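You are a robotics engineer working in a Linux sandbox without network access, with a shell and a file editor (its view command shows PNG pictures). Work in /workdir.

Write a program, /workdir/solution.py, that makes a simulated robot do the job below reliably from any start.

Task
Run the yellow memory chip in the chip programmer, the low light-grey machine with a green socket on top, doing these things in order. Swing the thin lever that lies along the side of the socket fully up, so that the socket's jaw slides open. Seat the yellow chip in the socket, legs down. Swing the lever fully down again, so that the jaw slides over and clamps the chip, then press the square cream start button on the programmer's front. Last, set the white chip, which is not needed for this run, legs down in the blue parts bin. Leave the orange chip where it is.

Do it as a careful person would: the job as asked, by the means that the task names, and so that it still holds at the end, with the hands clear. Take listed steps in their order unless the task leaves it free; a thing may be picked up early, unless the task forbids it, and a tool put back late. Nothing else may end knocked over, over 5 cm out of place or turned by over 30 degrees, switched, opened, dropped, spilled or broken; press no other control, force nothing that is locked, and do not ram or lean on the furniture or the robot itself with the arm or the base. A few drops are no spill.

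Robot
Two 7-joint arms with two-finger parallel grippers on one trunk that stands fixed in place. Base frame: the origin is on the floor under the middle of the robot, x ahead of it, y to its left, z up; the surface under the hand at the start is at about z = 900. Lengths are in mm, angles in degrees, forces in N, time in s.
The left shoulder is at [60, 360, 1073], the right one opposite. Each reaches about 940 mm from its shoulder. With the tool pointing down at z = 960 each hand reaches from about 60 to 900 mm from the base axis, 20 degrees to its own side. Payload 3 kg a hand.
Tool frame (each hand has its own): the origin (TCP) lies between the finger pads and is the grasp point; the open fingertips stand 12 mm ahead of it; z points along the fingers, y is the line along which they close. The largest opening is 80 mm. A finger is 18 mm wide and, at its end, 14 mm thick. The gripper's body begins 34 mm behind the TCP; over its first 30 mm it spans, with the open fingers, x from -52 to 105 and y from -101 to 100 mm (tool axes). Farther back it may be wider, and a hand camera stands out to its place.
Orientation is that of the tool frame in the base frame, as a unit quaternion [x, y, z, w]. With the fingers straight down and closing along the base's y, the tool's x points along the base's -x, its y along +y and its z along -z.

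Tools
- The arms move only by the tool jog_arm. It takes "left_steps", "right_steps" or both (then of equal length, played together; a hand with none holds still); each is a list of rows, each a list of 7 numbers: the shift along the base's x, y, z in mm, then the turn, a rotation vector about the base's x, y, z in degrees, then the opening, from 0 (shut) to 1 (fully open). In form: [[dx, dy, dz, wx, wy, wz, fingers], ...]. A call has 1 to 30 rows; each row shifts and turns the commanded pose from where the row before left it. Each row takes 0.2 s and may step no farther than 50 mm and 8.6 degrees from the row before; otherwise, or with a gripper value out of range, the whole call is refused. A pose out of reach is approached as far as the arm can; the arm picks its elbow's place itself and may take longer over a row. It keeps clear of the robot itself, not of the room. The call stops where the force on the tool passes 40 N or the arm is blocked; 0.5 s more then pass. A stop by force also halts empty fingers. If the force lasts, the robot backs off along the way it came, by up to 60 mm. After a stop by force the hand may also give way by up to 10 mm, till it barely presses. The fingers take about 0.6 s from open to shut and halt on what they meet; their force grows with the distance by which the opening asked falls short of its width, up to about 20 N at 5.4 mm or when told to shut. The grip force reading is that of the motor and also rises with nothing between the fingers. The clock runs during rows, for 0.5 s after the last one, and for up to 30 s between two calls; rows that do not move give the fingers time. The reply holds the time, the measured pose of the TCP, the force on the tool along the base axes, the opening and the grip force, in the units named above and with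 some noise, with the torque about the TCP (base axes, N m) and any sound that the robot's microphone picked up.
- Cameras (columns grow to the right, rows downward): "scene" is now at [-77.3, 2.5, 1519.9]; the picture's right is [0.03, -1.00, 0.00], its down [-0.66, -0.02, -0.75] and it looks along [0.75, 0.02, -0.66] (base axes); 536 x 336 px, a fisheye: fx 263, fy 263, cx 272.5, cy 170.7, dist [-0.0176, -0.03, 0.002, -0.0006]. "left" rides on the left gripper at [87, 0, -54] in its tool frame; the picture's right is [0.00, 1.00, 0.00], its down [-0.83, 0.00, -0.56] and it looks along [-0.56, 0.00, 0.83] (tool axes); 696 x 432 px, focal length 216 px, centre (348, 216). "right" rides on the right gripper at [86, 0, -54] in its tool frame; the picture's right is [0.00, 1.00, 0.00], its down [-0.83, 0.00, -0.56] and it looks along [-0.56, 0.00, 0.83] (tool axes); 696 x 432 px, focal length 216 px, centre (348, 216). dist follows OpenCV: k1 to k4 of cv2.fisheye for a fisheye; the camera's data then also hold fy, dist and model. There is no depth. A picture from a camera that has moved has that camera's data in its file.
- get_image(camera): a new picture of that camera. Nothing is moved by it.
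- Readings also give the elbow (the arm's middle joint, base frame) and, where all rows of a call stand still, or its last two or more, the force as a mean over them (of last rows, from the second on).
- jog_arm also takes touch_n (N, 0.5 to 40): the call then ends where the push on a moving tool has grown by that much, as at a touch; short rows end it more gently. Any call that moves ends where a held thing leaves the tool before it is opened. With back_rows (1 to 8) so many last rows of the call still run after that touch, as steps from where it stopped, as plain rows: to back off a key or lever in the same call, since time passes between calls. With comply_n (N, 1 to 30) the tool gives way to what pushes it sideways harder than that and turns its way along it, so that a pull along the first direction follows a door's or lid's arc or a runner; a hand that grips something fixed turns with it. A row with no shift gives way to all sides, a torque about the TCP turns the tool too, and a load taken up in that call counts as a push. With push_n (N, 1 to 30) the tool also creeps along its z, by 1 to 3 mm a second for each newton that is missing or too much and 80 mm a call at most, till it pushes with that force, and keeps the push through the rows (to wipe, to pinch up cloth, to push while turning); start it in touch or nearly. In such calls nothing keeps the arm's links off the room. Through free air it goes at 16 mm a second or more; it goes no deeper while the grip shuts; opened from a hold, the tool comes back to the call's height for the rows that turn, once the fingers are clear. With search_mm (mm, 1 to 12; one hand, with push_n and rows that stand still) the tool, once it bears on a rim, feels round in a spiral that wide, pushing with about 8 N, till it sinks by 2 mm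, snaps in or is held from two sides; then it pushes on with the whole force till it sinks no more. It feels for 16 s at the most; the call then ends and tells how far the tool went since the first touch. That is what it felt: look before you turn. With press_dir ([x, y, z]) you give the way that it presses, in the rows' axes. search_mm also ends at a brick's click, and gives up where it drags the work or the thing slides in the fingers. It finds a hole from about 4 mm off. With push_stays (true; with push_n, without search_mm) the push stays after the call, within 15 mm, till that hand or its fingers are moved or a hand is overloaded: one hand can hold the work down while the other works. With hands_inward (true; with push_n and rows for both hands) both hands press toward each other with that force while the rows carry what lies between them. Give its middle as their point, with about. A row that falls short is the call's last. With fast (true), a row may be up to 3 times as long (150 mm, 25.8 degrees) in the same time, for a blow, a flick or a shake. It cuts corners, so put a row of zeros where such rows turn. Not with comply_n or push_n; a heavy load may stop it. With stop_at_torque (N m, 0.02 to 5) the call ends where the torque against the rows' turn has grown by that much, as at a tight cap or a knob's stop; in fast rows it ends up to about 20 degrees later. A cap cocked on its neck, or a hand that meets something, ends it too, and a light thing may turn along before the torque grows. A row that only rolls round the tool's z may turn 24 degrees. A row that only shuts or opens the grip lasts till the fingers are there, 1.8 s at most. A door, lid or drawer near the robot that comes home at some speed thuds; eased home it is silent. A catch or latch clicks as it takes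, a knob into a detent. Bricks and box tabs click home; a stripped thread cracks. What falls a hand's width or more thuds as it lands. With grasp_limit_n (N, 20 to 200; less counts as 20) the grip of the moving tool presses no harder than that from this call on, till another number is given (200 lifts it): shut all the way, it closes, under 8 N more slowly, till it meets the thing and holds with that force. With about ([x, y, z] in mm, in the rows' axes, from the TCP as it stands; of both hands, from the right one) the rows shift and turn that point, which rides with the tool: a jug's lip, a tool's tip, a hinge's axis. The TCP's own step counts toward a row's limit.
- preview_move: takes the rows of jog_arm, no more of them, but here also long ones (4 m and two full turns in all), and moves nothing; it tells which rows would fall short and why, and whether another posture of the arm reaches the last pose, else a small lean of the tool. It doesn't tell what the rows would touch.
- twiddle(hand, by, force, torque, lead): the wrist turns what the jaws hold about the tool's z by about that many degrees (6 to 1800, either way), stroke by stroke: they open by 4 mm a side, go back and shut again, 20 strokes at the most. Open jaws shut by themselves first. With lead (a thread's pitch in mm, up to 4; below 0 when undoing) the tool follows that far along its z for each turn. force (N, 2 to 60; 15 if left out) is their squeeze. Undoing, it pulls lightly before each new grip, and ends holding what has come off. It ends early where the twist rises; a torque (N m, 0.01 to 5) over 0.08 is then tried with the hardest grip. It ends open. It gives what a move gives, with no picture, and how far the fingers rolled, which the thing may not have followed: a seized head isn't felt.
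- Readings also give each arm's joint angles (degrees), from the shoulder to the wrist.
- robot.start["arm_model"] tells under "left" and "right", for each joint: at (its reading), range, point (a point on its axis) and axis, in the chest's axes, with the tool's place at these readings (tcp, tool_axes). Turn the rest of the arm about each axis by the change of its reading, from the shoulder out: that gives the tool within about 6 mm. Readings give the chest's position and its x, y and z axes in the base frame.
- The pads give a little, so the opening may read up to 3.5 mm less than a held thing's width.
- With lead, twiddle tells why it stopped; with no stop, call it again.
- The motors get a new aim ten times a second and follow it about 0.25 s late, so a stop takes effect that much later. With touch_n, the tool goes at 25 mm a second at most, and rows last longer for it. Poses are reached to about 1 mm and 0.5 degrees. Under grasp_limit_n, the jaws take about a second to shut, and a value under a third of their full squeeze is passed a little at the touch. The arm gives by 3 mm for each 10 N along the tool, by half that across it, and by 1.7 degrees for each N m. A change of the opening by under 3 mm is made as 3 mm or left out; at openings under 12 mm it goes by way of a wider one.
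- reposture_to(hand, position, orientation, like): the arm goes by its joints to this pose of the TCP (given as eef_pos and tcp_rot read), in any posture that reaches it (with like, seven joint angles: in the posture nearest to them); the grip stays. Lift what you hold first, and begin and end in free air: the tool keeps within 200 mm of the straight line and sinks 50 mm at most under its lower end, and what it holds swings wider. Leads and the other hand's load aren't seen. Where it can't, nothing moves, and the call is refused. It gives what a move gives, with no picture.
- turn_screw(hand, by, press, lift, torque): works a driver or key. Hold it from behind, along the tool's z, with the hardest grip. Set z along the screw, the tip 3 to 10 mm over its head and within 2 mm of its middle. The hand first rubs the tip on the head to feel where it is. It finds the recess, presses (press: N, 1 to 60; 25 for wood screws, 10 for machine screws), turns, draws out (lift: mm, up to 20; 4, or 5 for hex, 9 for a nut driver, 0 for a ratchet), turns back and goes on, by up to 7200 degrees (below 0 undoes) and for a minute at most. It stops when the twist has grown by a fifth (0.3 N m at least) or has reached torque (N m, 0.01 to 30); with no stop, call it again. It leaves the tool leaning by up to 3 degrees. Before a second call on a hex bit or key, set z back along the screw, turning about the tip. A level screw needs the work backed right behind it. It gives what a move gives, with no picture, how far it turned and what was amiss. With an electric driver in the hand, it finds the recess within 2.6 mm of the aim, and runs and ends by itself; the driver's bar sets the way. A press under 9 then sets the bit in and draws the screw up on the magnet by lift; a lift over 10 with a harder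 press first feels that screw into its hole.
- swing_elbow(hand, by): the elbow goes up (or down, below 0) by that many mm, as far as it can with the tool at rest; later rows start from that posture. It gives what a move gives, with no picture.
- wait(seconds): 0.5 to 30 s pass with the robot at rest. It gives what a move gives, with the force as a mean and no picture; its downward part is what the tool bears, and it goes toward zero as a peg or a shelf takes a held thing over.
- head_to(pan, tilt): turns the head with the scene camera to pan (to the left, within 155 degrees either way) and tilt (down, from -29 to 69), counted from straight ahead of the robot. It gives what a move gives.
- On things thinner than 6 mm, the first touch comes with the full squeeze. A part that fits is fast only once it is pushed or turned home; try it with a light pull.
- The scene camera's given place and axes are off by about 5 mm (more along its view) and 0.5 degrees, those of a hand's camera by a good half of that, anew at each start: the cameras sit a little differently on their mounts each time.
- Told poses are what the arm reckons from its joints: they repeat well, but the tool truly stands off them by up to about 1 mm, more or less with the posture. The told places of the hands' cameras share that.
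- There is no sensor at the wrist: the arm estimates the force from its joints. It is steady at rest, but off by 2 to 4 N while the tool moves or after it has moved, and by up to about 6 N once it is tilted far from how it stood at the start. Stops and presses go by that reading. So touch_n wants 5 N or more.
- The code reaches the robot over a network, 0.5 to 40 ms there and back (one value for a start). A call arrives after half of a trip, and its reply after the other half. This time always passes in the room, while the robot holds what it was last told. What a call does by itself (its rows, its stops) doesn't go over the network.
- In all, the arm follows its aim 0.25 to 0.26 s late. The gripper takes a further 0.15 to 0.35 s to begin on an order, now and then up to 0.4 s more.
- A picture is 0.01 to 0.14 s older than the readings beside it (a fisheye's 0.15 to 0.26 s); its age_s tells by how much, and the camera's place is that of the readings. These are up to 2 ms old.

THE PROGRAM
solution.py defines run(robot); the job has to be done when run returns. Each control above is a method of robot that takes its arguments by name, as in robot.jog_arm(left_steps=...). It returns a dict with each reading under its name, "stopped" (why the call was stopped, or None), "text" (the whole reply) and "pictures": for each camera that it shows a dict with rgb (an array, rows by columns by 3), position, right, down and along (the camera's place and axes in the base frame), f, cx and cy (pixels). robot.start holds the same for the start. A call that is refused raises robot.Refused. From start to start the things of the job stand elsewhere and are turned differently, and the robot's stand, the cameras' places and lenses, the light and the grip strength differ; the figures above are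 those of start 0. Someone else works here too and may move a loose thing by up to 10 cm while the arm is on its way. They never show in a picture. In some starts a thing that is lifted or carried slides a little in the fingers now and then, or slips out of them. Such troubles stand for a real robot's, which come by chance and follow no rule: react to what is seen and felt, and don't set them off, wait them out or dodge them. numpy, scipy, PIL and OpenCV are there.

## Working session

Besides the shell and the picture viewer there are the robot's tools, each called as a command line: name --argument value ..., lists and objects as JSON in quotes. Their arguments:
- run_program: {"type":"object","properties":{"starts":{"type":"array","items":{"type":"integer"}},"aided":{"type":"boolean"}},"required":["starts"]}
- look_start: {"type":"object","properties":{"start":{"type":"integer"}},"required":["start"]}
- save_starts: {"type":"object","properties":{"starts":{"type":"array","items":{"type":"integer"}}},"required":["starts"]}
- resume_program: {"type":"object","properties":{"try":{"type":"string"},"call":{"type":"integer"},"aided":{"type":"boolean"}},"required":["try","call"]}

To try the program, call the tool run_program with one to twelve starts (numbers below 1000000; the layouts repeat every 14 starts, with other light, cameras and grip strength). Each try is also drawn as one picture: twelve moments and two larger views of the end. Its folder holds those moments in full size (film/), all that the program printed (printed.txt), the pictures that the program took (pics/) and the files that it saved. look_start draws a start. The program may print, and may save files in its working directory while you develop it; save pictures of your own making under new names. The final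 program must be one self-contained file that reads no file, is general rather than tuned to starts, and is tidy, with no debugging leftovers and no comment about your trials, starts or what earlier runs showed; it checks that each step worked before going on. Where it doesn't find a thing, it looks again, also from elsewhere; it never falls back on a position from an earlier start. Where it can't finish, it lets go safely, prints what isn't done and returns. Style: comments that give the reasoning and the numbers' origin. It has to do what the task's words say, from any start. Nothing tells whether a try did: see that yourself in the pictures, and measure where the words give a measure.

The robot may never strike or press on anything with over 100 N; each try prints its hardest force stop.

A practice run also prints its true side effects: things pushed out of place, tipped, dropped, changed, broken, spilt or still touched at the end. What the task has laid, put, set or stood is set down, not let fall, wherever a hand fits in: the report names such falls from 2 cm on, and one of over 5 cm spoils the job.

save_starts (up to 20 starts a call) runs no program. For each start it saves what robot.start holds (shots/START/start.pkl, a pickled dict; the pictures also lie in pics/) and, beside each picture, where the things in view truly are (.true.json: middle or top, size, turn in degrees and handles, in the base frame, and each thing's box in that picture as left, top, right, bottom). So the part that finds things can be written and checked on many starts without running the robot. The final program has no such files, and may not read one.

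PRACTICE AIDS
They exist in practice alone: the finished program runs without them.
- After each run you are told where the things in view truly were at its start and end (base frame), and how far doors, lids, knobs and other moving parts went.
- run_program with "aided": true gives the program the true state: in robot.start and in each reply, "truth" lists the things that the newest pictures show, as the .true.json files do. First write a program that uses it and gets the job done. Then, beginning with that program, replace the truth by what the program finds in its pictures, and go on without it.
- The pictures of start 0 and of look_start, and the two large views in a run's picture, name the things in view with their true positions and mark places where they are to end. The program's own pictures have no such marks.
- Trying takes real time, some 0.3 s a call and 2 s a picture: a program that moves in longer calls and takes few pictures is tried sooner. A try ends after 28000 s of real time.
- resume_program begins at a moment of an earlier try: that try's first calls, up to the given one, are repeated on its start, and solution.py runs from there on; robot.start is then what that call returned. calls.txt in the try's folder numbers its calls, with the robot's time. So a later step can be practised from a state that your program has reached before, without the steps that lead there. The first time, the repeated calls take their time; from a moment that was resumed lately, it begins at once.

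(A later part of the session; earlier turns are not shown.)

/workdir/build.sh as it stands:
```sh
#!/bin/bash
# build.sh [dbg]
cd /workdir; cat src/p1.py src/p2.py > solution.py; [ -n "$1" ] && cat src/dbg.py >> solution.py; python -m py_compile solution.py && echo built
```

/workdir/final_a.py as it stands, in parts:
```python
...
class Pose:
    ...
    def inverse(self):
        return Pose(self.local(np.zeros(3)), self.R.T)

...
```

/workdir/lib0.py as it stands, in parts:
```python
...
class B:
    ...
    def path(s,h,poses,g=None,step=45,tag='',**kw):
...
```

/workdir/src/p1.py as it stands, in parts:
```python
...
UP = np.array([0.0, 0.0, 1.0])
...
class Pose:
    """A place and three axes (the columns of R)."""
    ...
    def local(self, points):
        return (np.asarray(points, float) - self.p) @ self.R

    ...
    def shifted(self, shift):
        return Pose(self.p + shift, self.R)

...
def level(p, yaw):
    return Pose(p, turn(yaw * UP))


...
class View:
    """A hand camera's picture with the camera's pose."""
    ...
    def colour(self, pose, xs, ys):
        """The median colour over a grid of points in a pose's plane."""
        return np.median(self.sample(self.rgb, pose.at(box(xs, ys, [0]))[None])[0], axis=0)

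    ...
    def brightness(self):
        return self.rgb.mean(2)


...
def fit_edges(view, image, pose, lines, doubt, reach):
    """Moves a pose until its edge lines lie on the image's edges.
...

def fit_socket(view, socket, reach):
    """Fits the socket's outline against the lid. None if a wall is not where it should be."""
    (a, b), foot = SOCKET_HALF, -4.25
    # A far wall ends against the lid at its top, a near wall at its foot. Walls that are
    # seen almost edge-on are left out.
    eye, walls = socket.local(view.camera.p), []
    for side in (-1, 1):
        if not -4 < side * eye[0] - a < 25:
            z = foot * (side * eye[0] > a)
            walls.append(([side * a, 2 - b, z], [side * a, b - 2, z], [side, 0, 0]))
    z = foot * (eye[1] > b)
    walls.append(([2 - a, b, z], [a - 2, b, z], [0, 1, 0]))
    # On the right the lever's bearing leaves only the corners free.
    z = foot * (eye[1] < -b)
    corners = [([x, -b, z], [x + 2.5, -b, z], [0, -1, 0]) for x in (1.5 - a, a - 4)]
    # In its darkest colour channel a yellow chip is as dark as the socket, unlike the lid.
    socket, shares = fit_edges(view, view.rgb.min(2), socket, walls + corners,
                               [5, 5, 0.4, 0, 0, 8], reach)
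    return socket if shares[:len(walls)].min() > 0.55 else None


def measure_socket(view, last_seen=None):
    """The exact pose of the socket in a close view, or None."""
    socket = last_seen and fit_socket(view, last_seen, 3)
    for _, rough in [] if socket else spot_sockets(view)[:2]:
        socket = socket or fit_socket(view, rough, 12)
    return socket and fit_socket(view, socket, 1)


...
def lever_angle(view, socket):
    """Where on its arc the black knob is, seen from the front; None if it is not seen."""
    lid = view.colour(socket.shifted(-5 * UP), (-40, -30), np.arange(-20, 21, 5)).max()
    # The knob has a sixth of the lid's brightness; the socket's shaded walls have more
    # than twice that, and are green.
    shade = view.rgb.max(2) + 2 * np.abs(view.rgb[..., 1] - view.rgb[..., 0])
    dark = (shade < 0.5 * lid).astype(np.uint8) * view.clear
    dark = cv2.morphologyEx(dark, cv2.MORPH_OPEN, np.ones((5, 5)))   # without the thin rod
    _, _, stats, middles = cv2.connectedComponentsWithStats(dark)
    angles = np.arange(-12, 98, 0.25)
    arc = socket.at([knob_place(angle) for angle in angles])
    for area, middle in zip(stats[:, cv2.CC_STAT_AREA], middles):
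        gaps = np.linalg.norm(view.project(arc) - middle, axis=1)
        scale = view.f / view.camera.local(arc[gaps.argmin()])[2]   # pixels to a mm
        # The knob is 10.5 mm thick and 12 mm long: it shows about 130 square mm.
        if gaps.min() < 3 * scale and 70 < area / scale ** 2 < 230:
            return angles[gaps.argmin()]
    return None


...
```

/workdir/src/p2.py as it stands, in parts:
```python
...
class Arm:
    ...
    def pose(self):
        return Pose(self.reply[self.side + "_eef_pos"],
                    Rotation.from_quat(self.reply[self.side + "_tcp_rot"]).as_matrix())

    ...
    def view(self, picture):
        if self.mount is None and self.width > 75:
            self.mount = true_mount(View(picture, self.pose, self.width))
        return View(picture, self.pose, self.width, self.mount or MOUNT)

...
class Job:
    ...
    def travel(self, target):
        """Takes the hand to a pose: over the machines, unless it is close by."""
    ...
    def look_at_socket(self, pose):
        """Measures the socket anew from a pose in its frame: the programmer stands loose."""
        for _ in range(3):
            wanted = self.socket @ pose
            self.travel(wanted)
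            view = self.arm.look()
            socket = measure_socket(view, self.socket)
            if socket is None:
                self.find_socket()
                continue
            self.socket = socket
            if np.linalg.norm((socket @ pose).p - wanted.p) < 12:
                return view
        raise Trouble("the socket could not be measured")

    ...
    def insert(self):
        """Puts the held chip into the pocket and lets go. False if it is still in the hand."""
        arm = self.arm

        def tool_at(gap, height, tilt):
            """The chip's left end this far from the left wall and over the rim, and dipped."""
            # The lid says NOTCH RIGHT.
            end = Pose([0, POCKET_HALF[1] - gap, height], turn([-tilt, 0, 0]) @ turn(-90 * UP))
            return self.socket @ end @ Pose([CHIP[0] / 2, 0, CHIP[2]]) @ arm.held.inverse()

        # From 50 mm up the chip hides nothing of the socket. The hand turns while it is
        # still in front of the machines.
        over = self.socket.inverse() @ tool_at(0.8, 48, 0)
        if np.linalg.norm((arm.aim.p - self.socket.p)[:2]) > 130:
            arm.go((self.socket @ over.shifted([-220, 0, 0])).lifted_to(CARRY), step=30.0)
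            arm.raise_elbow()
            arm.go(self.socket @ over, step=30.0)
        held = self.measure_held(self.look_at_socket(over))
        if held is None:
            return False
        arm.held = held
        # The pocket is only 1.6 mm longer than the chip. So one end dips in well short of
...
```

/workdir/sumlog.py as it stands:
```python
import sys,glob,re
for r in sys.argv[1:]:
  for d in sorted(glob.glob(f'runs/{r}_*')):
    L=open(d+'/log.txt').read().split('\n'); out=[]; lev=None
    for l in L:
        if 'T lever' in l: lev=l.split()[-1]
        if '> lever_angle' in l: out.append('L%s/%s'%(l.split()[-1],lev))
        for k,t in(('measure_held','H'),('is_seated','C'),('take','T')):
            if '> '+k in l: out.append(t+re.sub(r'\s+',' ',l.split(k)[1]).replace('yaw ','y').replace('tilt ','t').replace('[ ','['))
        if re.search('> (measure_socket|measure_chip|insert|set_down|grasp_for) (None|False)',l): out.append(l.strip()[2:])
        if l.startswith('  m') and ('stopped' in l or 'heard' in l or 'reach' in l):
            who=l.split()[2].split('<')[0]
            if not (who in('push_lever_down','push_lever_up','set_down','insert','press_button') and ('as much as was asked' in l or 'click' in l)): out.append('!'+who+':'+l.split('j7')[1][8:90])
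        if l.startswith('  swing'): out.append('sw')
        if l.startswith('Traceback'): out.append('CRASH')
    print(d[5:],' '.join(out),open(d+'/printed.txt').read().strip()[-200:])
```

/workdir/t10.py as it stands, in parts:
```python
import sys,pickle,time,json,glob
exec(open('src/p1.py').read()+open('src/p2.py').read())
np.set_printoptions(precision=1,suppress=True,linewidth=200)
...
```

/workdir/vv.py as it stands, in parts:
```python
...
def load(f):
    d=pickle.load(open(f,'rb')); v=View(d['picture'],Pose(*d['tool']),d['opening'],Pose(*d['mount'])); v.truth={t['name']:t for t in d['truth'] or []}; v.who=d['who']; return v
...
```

View /workdir/pics/v.png

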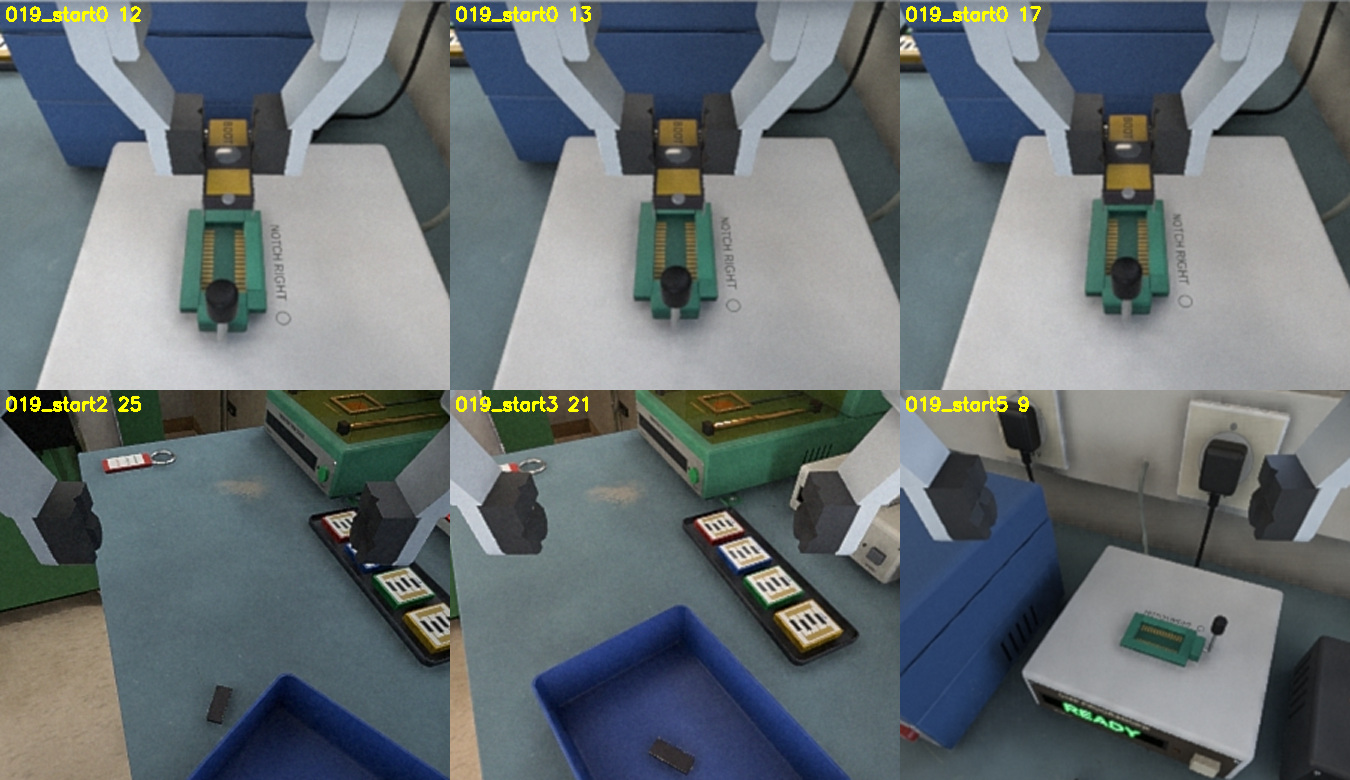

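```bash
cd /workdir && python - <<'E'
s=open('src/p1.py').read()
def rep(a,b):
    global s
    assert s.count(a)==1,(s.count(a),a)
    s=s.replace(a,b)
open('src/p1_018.py','w').write(s)
rep('''def fit_socket(view, socket, reach):''','''def lid_colour(view, socket):
    return view.colour(socket.shifted(-5 * UP), (-40, -30), np.arange(-20, 21, 5))


def fit_socket(view, socket, reach):''')
rep('''    # In its darkest colour channel a yellow chip is as dark as the socket, unlike the lid.
    socket, shares = fit_edges(view, view.rgb.min(2), socket, walls + corners,
                               [5, 5, 0.4, 0, 0, 8], reach)
''','''    # In the darkest colour channel, socket and chip have under 0.4 of the lid's brightness.
    # Cut off there, the picture keeps no edges inside the socket that could pass for a wall.
    image = np.maximum(view.rgb.min(2), 0.4 * lid_colour(view, socket).min())
    socket, shares = fit_edges(view, image, socket, walls + corners, [5, 5, 0.4, 0, 0, 8], reach)
''')
rep('''    lid = view.colour(socket.shifted(-5 * UP), (-40, -30), np.arange(-20, 21, 5)).max()
''','')
rep('''    dark = (shade < 0.5 * lid).astype(np.uint8) * view.clear''','''    dark = (shade < 0.5 * lid_colour(view, socket).max()).astype(np.uint8) * view.clear''')
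open('src/p1.py','w').write(s)
E
cat > t11.py <<'E'
import sys,glob,pickle,importlib
sys.path.insert(0,'src')
import numpy as np
from multiprocessing import Pool
import p1,p1_018
np.set_printoptions(precision=2,suppress=True,linewidth=200)
def one(f):
    d=pickle.load(open(f,'rb'))
    if not d['truth'] or not d['who'].startswith('look_at_socket'): return
    T={t['name']:t for t in d['truth']}
    if 'chip socket' not in T: return
    out=[]; rng=np.random.default_rng(len(f))
    for m in (p1_018,p1):
        v=m.View(d['picture'],m.Pose(*d['tool']),d['opening'],m.Pose(*d['mount']))
        t=m.level([*T['chip socket']['top'][:2],969],T['chip socket']['yaw']+90)
        s=m.measure_socket(v,t)
        out.append(np.full(3,np.nan) if s is None else t.local(s.p))
    return f[5:],d['who'].split('<')[1],*out
if __name__=='__main__':
    R=[r for r in Pool(8).map(one,sorted(glob.glob('runs/01[0-9]_*/v*.pkl'))) if r]
    for k in sorted({r[1] for r in R}):
        for i,n in((2,'old'),(3,'new')):
            e=np.array([r[i] for r in R if r[1]==k]); print(k,n,len(e),'none',np.isnan(e[:,0]).sum(),'mean',np.nanmean(e,0),'sd',np.nanstd(e,0),'max',np.nanmax(abs(e),0))
    for r in R:
        if not(np.abs(r[3]).max()<2.2 and np.abs(r[2]).max()<2.2): print(*r)
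E
nproc; time python t11.py | head -50
```

```text
2
chip_in_socket old 7 none 0 mean [-0.06  0.43 -0.08] sd [0.44 1.12 0.08] max [1.03 3.09 0.19]
chip_in_socket new 7 none 0 mean [-0.04  0.23  0.18] sd [0.42 1.06 0.16] max [0.98 2.76 0.49]
insert old 61 none 3 mean [ 0.2  -1.75 -0.12] sd [0.41 3.53 0.22] max [1.07 8.26 0.68]
insert new 61 none 18 mean [ 0.11 -0.06  0.09] sd [0.42 0.8  0.22] max [1.06 2.89 0.62]
is_seated old 35 none 0 mean [ 0.15  0.19 -0.2 ] sd [0.37 0.83 0.21] max [0.83 3.28 0.8 ]
is_seated new 35 none 0 mean [ 0.17 -0.07  0.1 ] sd [0.37 0.8  0.26] max [0.83 2.77 0.57]
read_lever old 250 none 0 mean [ 0.02 -0.02 -0.02] sd [0.44 0.81 0.2 ] max [1.62 2.95 0.61]
read_lever new 250 none 0 mean [-0.19 -0.05  0.16] sd [0.45 0.8  0.2 ] max [1.79 2.85 0.68]
010_start6/v05.pkl read_lever [-0.51  2.39  0.04] [-0.73  2.36  0.17]
010_start6/v09.pkl insert [-0.94  2.68 -0.19] [-0.88  2.32  0.11]
010_start6/v10.pkl chip_in_socket [-1.03  3.09 -0.13] [-0.98  2.76  0.17]
010_start6/v11.pkl read_lever [-0.18  2.38 -0.18] [-0.45  2.31  0.09]
010_start6/v12.pkl read_lever [-0.05  2.44 -0.09] [-0.46  2.28  0.27]
010_start6/v13.pkl read_lever [-0.42  2.21  0.14] [-0.62  2.18  0.28]
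011_start6/v04.pkl read_lever [0.22 2.8  0.16] [0.06 2.76 0.27]
011_start6/v05.pkl read_lever [0.38 2.66 0.  ] [0.04 2.55 0.26]
011_start6/v09.pkl insert [-0.42  3.22 -0.11] [-0.38  2.89  0.17]
011_start6/v10.pkl is_seated [-0.48  3.28 -0.34] [-0.41  2.77  0.14]
011_start6/v11.pkl read_lever [0.72 2.95 0.12] [0.4  2.85 0.31]
011_start6/v12.pkl read_lever [0.42 2.85 0.1 ] [0.22 2.78 0.31]
011_start6/v13.pkl read_lever [0.33 2.78 0.22] [0.17 2.76 0.36]
019_start0/v12.pkl insert [ 0.64 -7.63 -0.07] [nan nan nan]
019_start0/v13.pkl insert [ 0.61 -7.92  0.28] [nan nan nan]
019_start0/v17.pkl insert [ 0.46 -7.79  0.16] [nan nan nan]
019_start0/v18.pkl insert [nan nan nan] [nan nan nan]
019_start0/v22.pkl insert [ 0.57 -7.75 -0.02] [nan nan nan]
019_start0/v23.pkl insert [nan nan nan] [nan nan nan]
019_start0/v27.pkl insert [ 0.79 -7.88 -0.12] [nan nan nan]
019_start0/v28.pkl insert [ 0.45 -7.87  0.05] [nan nan nan]
019_start0/v32.pkl insert [ 0.32 -7.51  0.08] [nan nan nan]
019_start0/v33.pkl insert [ 0.47 -8.03  0.05] [nan nan nan]
019_start0/v37.pkl insert [0.59 0.4  0.37] [nan nan nan]
019_start0/v38.pkl insert [ 0.45 -7.92  0.16] [nan nan nan]
019_start0/v42.pkl insert [nan nan nan] [nan nan nan]
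019_start0/v43.pkl insert [ 0.55 -7.95  0.16] [nan nan nan]
019_start0/v49.pkl insert [ 0.45 -8.23  0.15] [nan nan nan]
019_start0/v50.pkl insert [ 0.29 -8.16  0.15] [nan nan nan]
019_start0/v54.pkl insert [ 0.54 -7.28  0.  ] [nan nan nan]
019_start0/v55.pkl insert [ 0.48 -8.26  0.02] [nan nan nan]
real	0m26.321s
user	0m48.764s
sys	0m0.971s
```

```bash
cd /workdir && python - <<'E'
s=open('src/p2.py').read()
def rep(a,b):
    global s
    assert s.count(a)==1,(s.count(a),a)
    s=s.replace(a,b)
rep('''        # From 50 mm up the chip hides nothing of the socket. The hand turns while it is
        # still in front of the machines.
        over = self.socket.inverse() @ tool_at(0.8, 48, 0)
        if np.linalg''','''        # From here the camera sees under the chip to 16 mm beyond the socket's far wall.
        over = self.socket.inverse() @ tool_at(-14, 48, 0)
        # The hand turns while it is still in front of the machines.
        if np.linalg''')
rep('''        for _ in range(3):
            wanted = self.socket @ pose
            self.travel(wanted)''','''        for higher in (0, 10, 20):
            wanted = self.socket @ pose.shifted(higher * UP)
            self.travel(wanted)''')
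rep('''            if np.linalg.norm((socket @ pose).p - wanted.p) < 12:''','''            if np.linalg.norm(((socket @ pose).p - wanted.p)[:2]) < 12:''')
open('src/p2.py','w').write(s)
E
./build.sh dbg
```

```text
built
```

run_program --starts '[0,200,201,202,203,204]' --aided true

```text
start 0: the program ran to its end; ended at 169 s after 123 calls; force stops 0; side effects: none; picture: runs/020_start0/film.png
truly, at the start (base frame, mm): boot memory chip middle [363.0, -279.0, 905.0], turned -100.0 degrees; chip socket top [743.0, -671.0, 964.0], turned -135.0 degrees; chip programmer start button middle [645.0, -664.0, 933.0], slid to -0.0 (shut 0.0, open 3.0); blank memory chip middle [658.0, 21.0, 905.0], turned -45.0 degrees; parts bin top [577.0, -169.0, 904.0], turned 12.0 degrees; rechargeable cell middle [261.0, -692.0, 907.0], turned -135.0 degrees; air nozzle middle [343.0, -746.0, 913.0], turned -135.0 degrees; rechargeable cell middle [288.0, -718.0, 907.0], turned -135.0 degrees; test memory chip middle [619.0, -343.0, 905.0], turned -135.0 degrees; cell charger start button middle [525.0, -806.0, 933.0], slid to -0.0 (shut 0.0, open 3.0); air nozzle middle [308.0, -781.0, 913.0], turned -135.0 degrees; chip eraser start button middle [755.0, -463.0, 933.0], slid to -0.0 (shut 0.0, open 3.0); socket jaw middle [749.0, -678.0, 967.0], slid to 4.3 (shut 0.0, open 4.0); cell charger middle [605.0, -816.0, 934.0], turned -45.0 degrees; resistor substrate middle [795.0, -251.0, 909.0], turned -135.0 degrees
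truly, at the end (base frame, mm): chip socket top [743.0, -672.0, 964.0], turned -134.0 degrees; blank memory chip middle [576.0, -172.0, 909.0], turned -22.0 degrees; parts bin top [577.0, -169.0, 904.0], turned 12.0 degrees; test memory chip middle [619.0, -343.0, 905.0], turned -135.0 degrees; resistor substrate middle [795.0, -251.0, 909.0], turned -135.0 degrees; resistor substrate middle [840.0, -206.0, 909.0], turned -135.0 degrees; black work tray top [863.0, -184.0, 903.0], turned -135.0 degrees; resistor substrate middle [885.0, -161.0, 909.0], turned -135.0 degrees; chip eraser start button middle [755.0, -463.0, 933.0], slid to -0.0 (shut 0.0, open 3.0); resistor substrate middle [931.0, -116.0, 909.0], turned -135.0 degrees; eraser drawer middle [840.0, -465.0, 973.0], slid to 0.0 (shut 0.0, open 115.0)
truly, parts that move: chip programmer start button slides from 0 (shut) to 3 (open) mm: -0 at the start, -0 to 3 on the way, -0 at the end; cell charger start button slides from 0 (shut) to 3 (open) mm: -0 at the start, -0 to -0 on the way, -0 at the end; chip eraser start button slides from 0 (shut) to 3 (open) mm: -0 at the start, -0 to -0 on the way, -0 at the end; socket jaw slides from 0 (shut) to 4 (open) mm: 4.3 at the start, 0 to 4.3 on the way, 4.3 at the end; eraser drawer slides from 0 (shut) to 115 (open) mm: 0 at the start, 0 to 0 on the way, 0 at the end; socket lever turns from 0 (shut) to 85 (open) degrees: 85 at the start, -0 to 85 on the way, 84.9 at the end; probe arm turns from 0 (shut) to 95 (open) degrees: 95 at the start, 95 to 95 on the way, 95 at the end; resistance tester start button slides from 0 (shut) to 3 (open) mm: -0 at the start, -0 to -0 on the way, -0 at the end

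start 200: the program ran to its end; ended at 173 s after 124 calls; force stops 0; side effects: none; picture: runs/020_start200/film.png
truly, at the start (base frame, mm): socket lever middle [696.0, -682.0, 972.0], turned to 85.0 degrees (shut 0.0, open 85.0); boot memory chip middle [354.0, -283.0, 905.0], turned -135.0 degrees; chip socket top [743.0, -671.0, 964.0], turned -135.0 degrees; chip programmer start button middle [645.0, -664.0, 933.0], slid to -0.0 (shut 0.0, open 3.0); blank memory chip middle [651.0, 38.0, 905.0], turned 8.0 degrees; parts bin top [595.0, -138.0, 904.0], turned -88.0 degrees; circuit board middle [209.0, -802.0, 905.0], turned -135.0 degrees; rechargeable cell middle [261.0, -692.0, 907.0], turned -135.0 degrees; rechargeable cell middle [288.0, -718.0, 907.0], turned -135.0 degrees; air nozzle middle [308.0, -781.0, 913.0], turned -135.0 degrees; air nozzle middle [343.0, -746.0, 913.0], turned -135.0 degrees; ultrasonic bath start button middle [313.0, -905.0, 933.0], slid to -0.0 (shut 0.0, open 3.0); flux brush middle [283.0, -877.0, 905.0], turned -135.0 degrees; bath cup middle [418.0, -926.0, 1001.0], turned -45.0 degrees; sponge middle [110.0, -951.0, 916.0]; ultrasonic bath middle [418.0, -926.0, 954.0], turned -45.0 degrees
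truly, at the end (base frame, mm): socket lever middle [696.0, -683.0, 972.0], turned to 84.9 degrees (shut 0.0, open 85.0); boot memory chip middle [741.0, -670.0, 969.0], turned -135.0 degrees; chip socket top [743.0, -672.0, 964.0], turned -135.0 degrees; chip programmer start button middle [645.0, -665.0, 933.0], slid to -0.0 (shut 0.0, open 3.0); blank memory chip middle [594.0, -138.0, 909.0], turned -54.0 degrees; parts bin top [595.0, -138.0, 904.0], turned -88.0 degrees; test memory chip middle [619.0, -343.0, 905.0], turned -135.0 degrees; resistor substrate middle [795.0, -251.0, 909.0], turned -135.0 degrees; resistor substrate middle [840.0, -206.0, 909.0], turned -135.0 degrees; black work tray top [863.0, -184.0, 903.0], turned -135.0 degrees; resistor substrate middle [885.0, -161.0, 909.0], turned -135.0 degrees; resistor substrate middle [931.0, -116.0, 909.0], turned -135.0 degrees; resistance tester start button middle [907.0, -311.0, 933.0], slid to -0.0 (shut 0.0, open 3.0); chip eraser start button middle [755.0, -463.0, 933.0], slid to -0.0 (shut 0.0, open 3.0); eraser drawer middle [840.0, -465.0, 973.0], slid to 0.0 (shut 0.0, open 115.0)
truly, parts that move: socket lever turns from 0 (shut) to 85 (open) degrees: 85 at the start, -0 to 85 on the way, 84.9 at the end; chip programmer start button slides from 0 (shut) to 3 (open) mm: -0 at the start, -0 to 3 on the way, -0 at the end; ultrasonic bath start button slides from 0 (shut) to 3 (open) mm: -0 at the start, -0 to -0 on the way, -0 at the end; socket jaw slides from 0 (shut) to 4 (open) mm: 4.3 at the start, -0 to 4.3 on the way, 4.3 at the end; chip eraser start button slides from 0 (shut) to 3 (open) mm: -0 at the start, -0 to -0 on the way, -0 at the end; eraser drawer slides from 0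 (shut) to 115 (open) mm: 0 at the start, 0 to 0 on the way, 0 at the end; cell charger start button slides from 0 (shut) to 3 (open) mm: -0 at the start, -0 to -0 on the way, -0 at the end; resistance tester start button slides from 0 (shut) to 3 (open) mm: -0 at the start, -0 to -0 on the way, -0 at the end

start 201: the program ran to its end; ended at 167 s after 123 calls; force stops 0; side effects: none; picture: runs/020_start201/film.png
truly, at the start (base frame, mm): socket lever middle [696.0, -682.0, 972.0], turned to 85.0 degrees (shut 0.0, open 85.0); boot memory chip middle [354.0, -283.0, 905.0], turned -135.0 degrees; chip socket top [743.0, -671.0, 964.0], turned -135.0 degrees; chip programmer start button middle [645.0, -664.0, 933.0], slid to -0.0 (shut 0.0, open 3.0); blank memory chip middle [648.0, 28.0, 905.0], turned -1.0 degrees; parts bin top [590.0, -109.0, 904.0], turned 154.0 degrees; air nozzle middle [343.0, -746.0, 913.0], turned -135.0 degrees; rechargeable cell middle [261.0, -692.0, 907.0], turned -135.0 degrees; rechargeable cell middle [288.0, -718.0, 907.0], turned -135.0 degrees; test memory chip middle [619.0, -343.0, 905.0], turned -135.0 degrees; cell charger start button middle [525.0, -806.0, 933.0], slid to -0.0 (shut 0.0, open 3.0); air nozzle middle [308.0, -781.0, 913.0], turned -135.0 degrees; chip eraser start button middle [755.0, -463.0, 933.0], slid to -0.0 (shut 0.0, open 3.0); socket jaw middle [749.0, -678.0, 967.0], slid to 4.3 (shut 0.0, open 4.0); cell charger middle [605.0, -816.0, 934.0], turned -45.0 degrees
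truly, at the end (base frame, mm): chip socket top [742.0, -674.0, 964.0], turned -134.0 degrees; chip programmer start button middle [644.0, -669.0, 933.0], slid to -0.0 (shut 0.0, open 3.0); blank memory chip middle [590.0, -110.0, 909.0], turned 8.0 degrees; parts bin top [590.0, -109.0, 904.0], turned 154.0 degrees; test memory chip middle [619.0, -343.0, 905.0], turned -135.0 degrees; resistor substrate middle [795.0, -251.0, 909.0], turned -135.0 degrees; resistor substrate middle [840.0, -206.0, 909.0], turned -135.0 degrees; black work tray top [863.0, -184.0, 903.0], turned -135.0 degrees; resistor substrate middle [885.0, -161.0, 909.0], turned -135.0 degrees; resistor substrate middle [931.0, -116.0, 909.0], turned -135.0 degrees; resistance tester start button middle [907.0, -311.0, 933.0], slid to -0.0 (shut 0.0, open 3.0); chip eraser start button middle [755.0, -463.0, 933.0], slid to -0.0 (shut 0.0, open 3.0)
truly, parts that move: socket lever turns from 0 (shut) to 85 (open) degrees: 85 at the start, 0 to 85 on the way, 84.9 at the end; chip programmer start button slides from 0 (shut) to 3 (open) mm: -0 at the start, -0 to 3 on the way, -0 at the end; cell charger start button slides from 0 (shut) to 3 (open) mm: -0 at the start, -0 to -0 on the way, -0 at the end; chip eraser start button slides from 0 (shut) to 3 (open) mm: -0 at the start, -0 to -0 on the way, -0 at the end; socket jaw slides from 0 (shut) to 4 (open) mm: 4.3 at the start, 0 to 4.3 on the way, 4.3 at the end; eraser drawer slides from 0 (shut) to 115 (open) mm: 0 at the start, 0 to 0 on the way, 0 at the end; resistance tester start button slides from 0 (shut) to 3 (open) mm: -0 at the start, -0 to -0 on the way, -0 at the end; trim stage start button slides from 0 (shut) to 3 (open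) mm: -0 at the start, -0 to -0 on the way, -0 at the end

start 202: the program ran to its end; ended at 174 s after 125 calls; force stops 0; side effects: none; picture: runs/020_start202/film.png
truly, at the start (base frame, mm): socket lever middle [696.0, -682.0, 972.0], turned to 85.0 degrees (shut 0.0, open 85.0); boot memory chip middle [354.0, -288.0, 905.0], turned 96.0 degrees; chip socket top [743.0, -671.0, 964.0], turned -135.0 degrees; chip programmer start button middle [645.0, -664.0, 933.0], slid to -0.0 (shut 0.0, open 3.0); blank memory chip middle [671.0, 31.0, 905.0], turned 147.0 degrees; parts bin top [619.0, -123.0, 904.0], turned -149.0 degrees; air nozzle middle [343.0, -746.0, 913.0], turned -135.0 degrees; rechargeable cell middle [261.0, -692.0, 907.0], turned -135.0 degrees; rechargeable cell middle [288.0, -718.0, 907.0], turned -135.0 degrees; cell charger start button middle [525.0, -806.0, 933.0], slid to -0.0 (shut 0.0, open 3.0); air nozzle middle [308.0, -781.0, 913.0], turned -135.0 degrees; test memory chip middle [619.0, -343.0, 905.0], turned -135.0 degrees; socket jaw middle [749.0, -678.0, 967.0], slid to 4.3 (shut 0.0, open 4.0); cell charger middle [605.0, -816.0, 934.0], turned -45.0 degrees; chip eraser start button middle [755.0, -463.0, 933.0], slid to -0.0 (shut 0.0, open 3.0); chip programmer middle [753.0, -682.0, 937.0], turned -45.0 degrees
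truly, at the end (base frame, mm): socket lever middle [695.0, -683.0, 972.0], turned to 84.9 degrees (shut 0.0, open 85.0); boot memory chip middle [741.0, -671.0, 969.0], turned -134.0 degrees; chip socket top [742.0, -672.0, 964.0], turned -134.0 degrees; chip programmer start button middle [645.0, -666.0, 933.0], slid to -0.0 (shut 0.0, open 3.0); blank memory chip middle [619.0, -126.0, 909.0], turned 177.0 degrees; parts bin top [619.0, -123.0, 904.0], turned -149.0 degrees; resistor substrate middle [795.0, -251.0, 909.0], turned -135.0 degrees; test memory chip middle [619.0, -343.0, 905.0], turned -135.0 degrees; resistor substrate middle [840.0, -206.0, 909.0], turned -135.0 degrees; black work tray top [863.0, -184.0, 903.0], turned -135.0 degrees; resistor substrate middle [885.0, -161.0, 909.0], turned -135.0 degrees; resistor substrate middle [931.0, -116.0, 909.0], turned -135.0 degrees; resistance tester start button middle [907.0, -311.0, 933.0], slid to -0.0 (shut 0.0, open 3.0); chip eraser start button middle [755.0, -463.0, 933.0], slid to -0.0 (shut 0.0, open 3.0); eraser drawer middle [840.0, -465.0, 973.0], slid to 0.0 (shut 0.0, open 115.0); trim stage start button middle [1009.0, -53.0, 933.0], slid to -0.0 (shut 0.0, open 3.0)
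truly, parts that move: socket lever turns from 0 (shut) to 85 (open) degrees: 85 at the start, -0 to 85 on the way, 84.9 at the end; chip programmer start button slides from 0 (shut) to 3 (open) mm: -0 at the start, -0 to 3 on the way, -0 at the end; cell charger start button slides from 0 (shut) to 3 (open) mm: -0 at the start, -0 to -0 on the way, -0 at the end; socket jaw slides from 0 (shut) to 4 (open) mm: 4.3 at the start, -0 to 4.3 on the way, 4.3 at the end; chip eraser start button slides from 0 (shut) to 3 (open) mm: -0 at the start, -0 to -0 on the way, -0 at the end; eraser drawer slides from 0 (shut) to 115 (open) mm: 0 at the start, 0 to 0 on the way, 0 at the end; trim stage start button slides from 0 (shut) to 3 (open) mm: -0 at the start, -0 to -0 on the way, -0 at the end; resistance tester start button slides from 0 (shut) to 3 (open) mm: -0 at the start, -0 to -0 on the way, -0 at the end

start 203: the program ran to its end; ended at 169 s after 123 calls; force stops 0; side effects: none; picture: runs/020_start203/film.png
truly, at the start (base frame, mm): socket lever middle [696.0, -682.0, 972.0], turned to 85.0 degrees (shut 0.0, open 85.0); boot memory chip middle [354.0, -283.0, 905.0], turned -135.0 degrees; chip socket top [743.0, -671.0, 964.0], turned -135.0 degrees; chip programmer start button middle [645.0, -664.0, 933.0], slid to -0.0 (shut 0.0, open 3.0); blank memory chip middle [652.0, 6.0, 905.0], turned 11.0 degrees; parts bin top [517.0, -227.0, 904.0], turned -81.0 degrees; rechargeable cell middle [261.0, -692.0, 907.0], turned -135.0 degrees; rechargeable cell middle [288.0, -718.0, 907.0], turned -135.0 degrees; air nozzle middle [343.0, -746.0, 913.0], turned -135.0 degrees; air nozzle middle [308.0, -781.0, 913.0],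 turned -135.0 degrees; cell charger start button middle [525.0, -806.0, 933.0], slid to -0.0 (shut 0.0, open 3.0); circuit board middle [209.0, -802.0, 905.0], turned -135.0 degrees; bath cup middle [418.0, -926.0, 1001.0], turned -45.0 degrees; cell charger middle [605.0, -816.0, 934.0], turned -45.0 degrees; ultrasonic bath start button middle [313.0, -905.0, 933.0], slid to -0.0 (shut 0.0, open 3.0); ultrasonic bath middle [418.0, -926.0, 954.0], turned -45.0 degrees
truly, at the end (base frame, mm): socket lever middle [696.0, -687.0, 972.0], turned to 84.9 degrees (shut 0.0, open 85.0); boot memory chip middle [741.0, -673.0, 969.0], turned -133.0 degrees; chip socket top [743.0, -675.0, 964.0], turned -133.0 degrees; chip programmer start button middle [645.0, -671.0, 933.0], slid to -0.0 (shut 0.0, open 3.0); blank memory chip middle [517.0, -228.0, 909.0], turned -25.0 degrees; parts bin top [517.0, -227.0, 904.0], turned -81.0 degrees; test memory chip middle [619.0, -343.0, 905.0], turned -135.0 degrees; resistor substrate middle [795.0, -251.0, 909.0], turned -135.0 degrees; chip eraser start button middle [755.0, -463.0, 933.0], slid to -0.0 (shut 0.0, open 3.0); resistor substrate middle [840.0, -206.0, 909.0], turned -135.0 degrees; black work tray top [863.0, -184.0, 903.0], turned -135.0 degrees; eraser drawer middle [840.0, -465.0, 973.0], slid to 0.0 (shut 0.0, open 115.0); resistor substrate middle [885.0, -161.0, 909.0], turned -135.0 degrees; resistance tester start button middle [907.0, -311.0, 933.0], slid to -0.0 (shut 0.0, open 3.0)
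truly, parts that move: socket lever turns from 0 (shut) to 85 (open) degrees: 85 at the start, 0 to 85 on the way, 84.9 at the end; chip programmer start button slides from 0 (shut) to 3 (open) mm: -0 at the start, -0 to 3 on the way, -0 at the end; cell charger start button slides from 0 (shut) to 3 (open) mm: -0 at the start, -0 to -0 on the way, -0 at the end; ultrasonic bath start button slides from 0 (shut) to 3 (open) mm: -0 at the start, -0 to -0 on the way, -0 at the end; socket jaw slides from 0 (shut) to 4 (open) mm: 4.3 at the start, 0 to 4.3 on the way, 4.3 at the end; chip eraser start button slides from 0 (shut) to 3 (open) mm: -0 at the start, -0 to -0 on the way, -0 at the end; eraser drawer slides from 0 (shut) to 115 (open) mm: 0 at the start, 0 to 0 on the way, 0 at the end; resistance tester start button slides from 0 (shut) to 3 (open) mm: -0 at the start, -0 to -0 on the way, -0 at the end

start 204: the program ran to its end; ended at 173 s after 129 calls; force stops 0; side effects: none; picture: runs/020_start204/film.png
truly, at the start (base frame, mm): socket lever middle [696.0, -682.0, 972.0], turned to 85.0 degrees (shut 0.0, open 85.0); boot memory chip middle [354.0, -283.0, 905.0], turned -135.0 degrees; chip socket top [743.0, -671.0, 964.0], turned -135.0 degrees; chip programmer start button middle [645.0, -664.0, 933.0], slid to -0.0 (shut 0.0, open 3.0); blank memory chip middle [682.0, 21.0, 905.0], turned 2.0 degrees; parts bin top [637.0, -126.0, 904.0], turned -137.0 degrees; rechargeable cell middle [261.0, -692.0, 907.0], turned -135.0 degrees; rechargeable cell middle [288.0, -718.0, 907.0], turned -135.0 degrees; air nozzle middle [343.0, -746.0, 913.0], turned -135.0 degrees; test memory chip middle [619.0, -343.0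, 905.0], turned -135.0 degrees; air nozzle middle [308.0, -781.0, 913.0], turned -135.0 degrees; cell charger start button middle [525.0, -806.0, 933.0], slid to -0.0 (shut 0.0, open 3.0); chip eraser start button middle [755.0, -463.0, 933.0], slid to -0.0 (shut 0.0, open 3.0)
truly, at the end (base frame, mm): socket lever middle [696.0, -683.0, 972.0], turned to 84.9 degrees (shut 0.0, open 85.0); boot memory chip middle [742.0, -670.0, 969.0], turned -135.0 degrees; chip socket top [743.0, -672.0, 964.0], turned -135.0 degrees; chip programmer start button middle [645.0, -666.0, 933.0], slid to -0.0 (shut 0.0, open 3.0); blank memory chip middle [584.0, -187.0, 909.0], turned -103.0 degrees; parts bin top [587.0, -188.0, 904.0], turned -138.0 degrees; test memory chip middle [619.0, -343.0, 905.0], turned -135.0 degrees; resistor substrate middle [795.0, -251.0, 909.0], turned -135.0 degrees; resistor substrate middle [840.0, -206.0, 909.0], turned -135.0 degrees; black work tray top [863.0, -184.0, 903.0], turned -135.0 degrees; resistor substrate middle [885.0, -161.0, 909.0], turned -135.0 degrees; chip eraser start button middle [755.0, -463.0, 933.0], slid to -0.0 (shut 0.0, open 3.0); eraser drawer middle [840.0, -465.0, 973.0], slid to 0.0 (shut 0.0, open 115.0); resistor substrate middle [931.0, -116.0, 909.0], turned -135.0 degrees
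truly, parts that move: socket lever turns from 0 (shut) to 85 (open) degrees: 85 at the start, 0 to 85 on the way, 84.9 at the end; chip programmer start button slides from 0 (shut) to 3 (open) mm: -0 at the start, -0 to 3 on the way, -0 at the end; cell charger start button slides from 0 (shut) to 3 (open) mm: -0 at the start, -0 to -0 on the way, -0 at the end; chip eraser start button slides from 0 (shut) to 3 (open) mm: -0 at the start, -0 to -0 on the way, -0 at the end; socket jaw slides from 0 (shut) to 4 (open) mm: 4.3 at the start, 0 to 4.3 on the way, 4.3 at the end; eraser drawer slides from 0 (shut) to 115 (open) mm: 0 at the start, 0 to 0 on the way, 0 at the end; trim stage start button slides from 0 (shut) to 3 (open) mm: -0 at the start, -0 to -0 on the way, -0 at the end; resistance tester start button slides from 0 (shut) to 3 (open) mm: -0 at the start, -0 to -0 on the way, -0 at the end
```

```bash
cd /workdir && ls && cat build.sh && python sumlog.py 020 | head -120
```

```text
__pycache__
ba.py
binstat.py
build.sh
cal.pkl
cal1.py
cal2.py
cal3.pkl
cal3.py
cal4.py
endpics.py
final_a.py
geo.py
lib0.py
mont.py
mounts.pkl
moved.py
o1.txt
o2.txt
pics
rimstat.py
runs
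shots
sock.py
solution.py
src
start0
sumlog.py
summ.py
t1.py
t10.py
t11.py
t2.py
t3.py
t4.py
t5.py
t6.py
t7.py
t8.py
t9.py
tv.py
view.py
vv.py
x0.pkl
#!/bin/bash
# build.sh [dbg]
cd /workdir; cat src/p1.py src/p2.py > solution.py; [ -n "$1" ] && cat src/dbg.py >> solution.py; python -m py_compile solution.py && echo built
020_start0 L84.0/85.0 L9.0/9.0 L-0.5/0.0 T True H [1.2 -0. 7.5] y0.1 t0.5 C True L-0.5/0.0 L76.25/77.5 L84.5/85.0 T True 
020_start200 L82.5/85.0 L9.75/10.7 L-0.25/0.0 sw T True H [-0.3 0.1 5.5] y-0.0 t0.4 C True L-0.75/0.0 L75.25/76.8 L82.75/85.0 T True 
020_start201 L82.75/85.0 L9.75/10.3 L-0.25/0.0 T True H [0.3 -0. 6.2] y0.0 t0.3 C True L-0.5/0.0 L72.25/73.3 L83.75/85.0 T True 
020_start202 L84.0/85.0 L9.25/9.7 L-0.25/0.0 sw T True H [-0.4 -0. 6.4] y0.0 t0.1 C True L-0.5/0.0 L77.75/79.5 L83.5/85.0 T True 
020_start203 L84.0/85.0 L8.5/9.0 L-0.25/0.0 T True H [-0.1 0. 6.9] y-0.1 t0.2 C True L-0.25/0.0 L75.5/76.8 L84.25/85.0 T True 
020_start204 L83.5/85.0 L10.0/10.2 L0.25/0.0 T True H [-0.1 0. 8.1] y-0.1 t0.2 C True L-0.5/0.0 L72.5/73.7 L83.75/85.0 T True 
```

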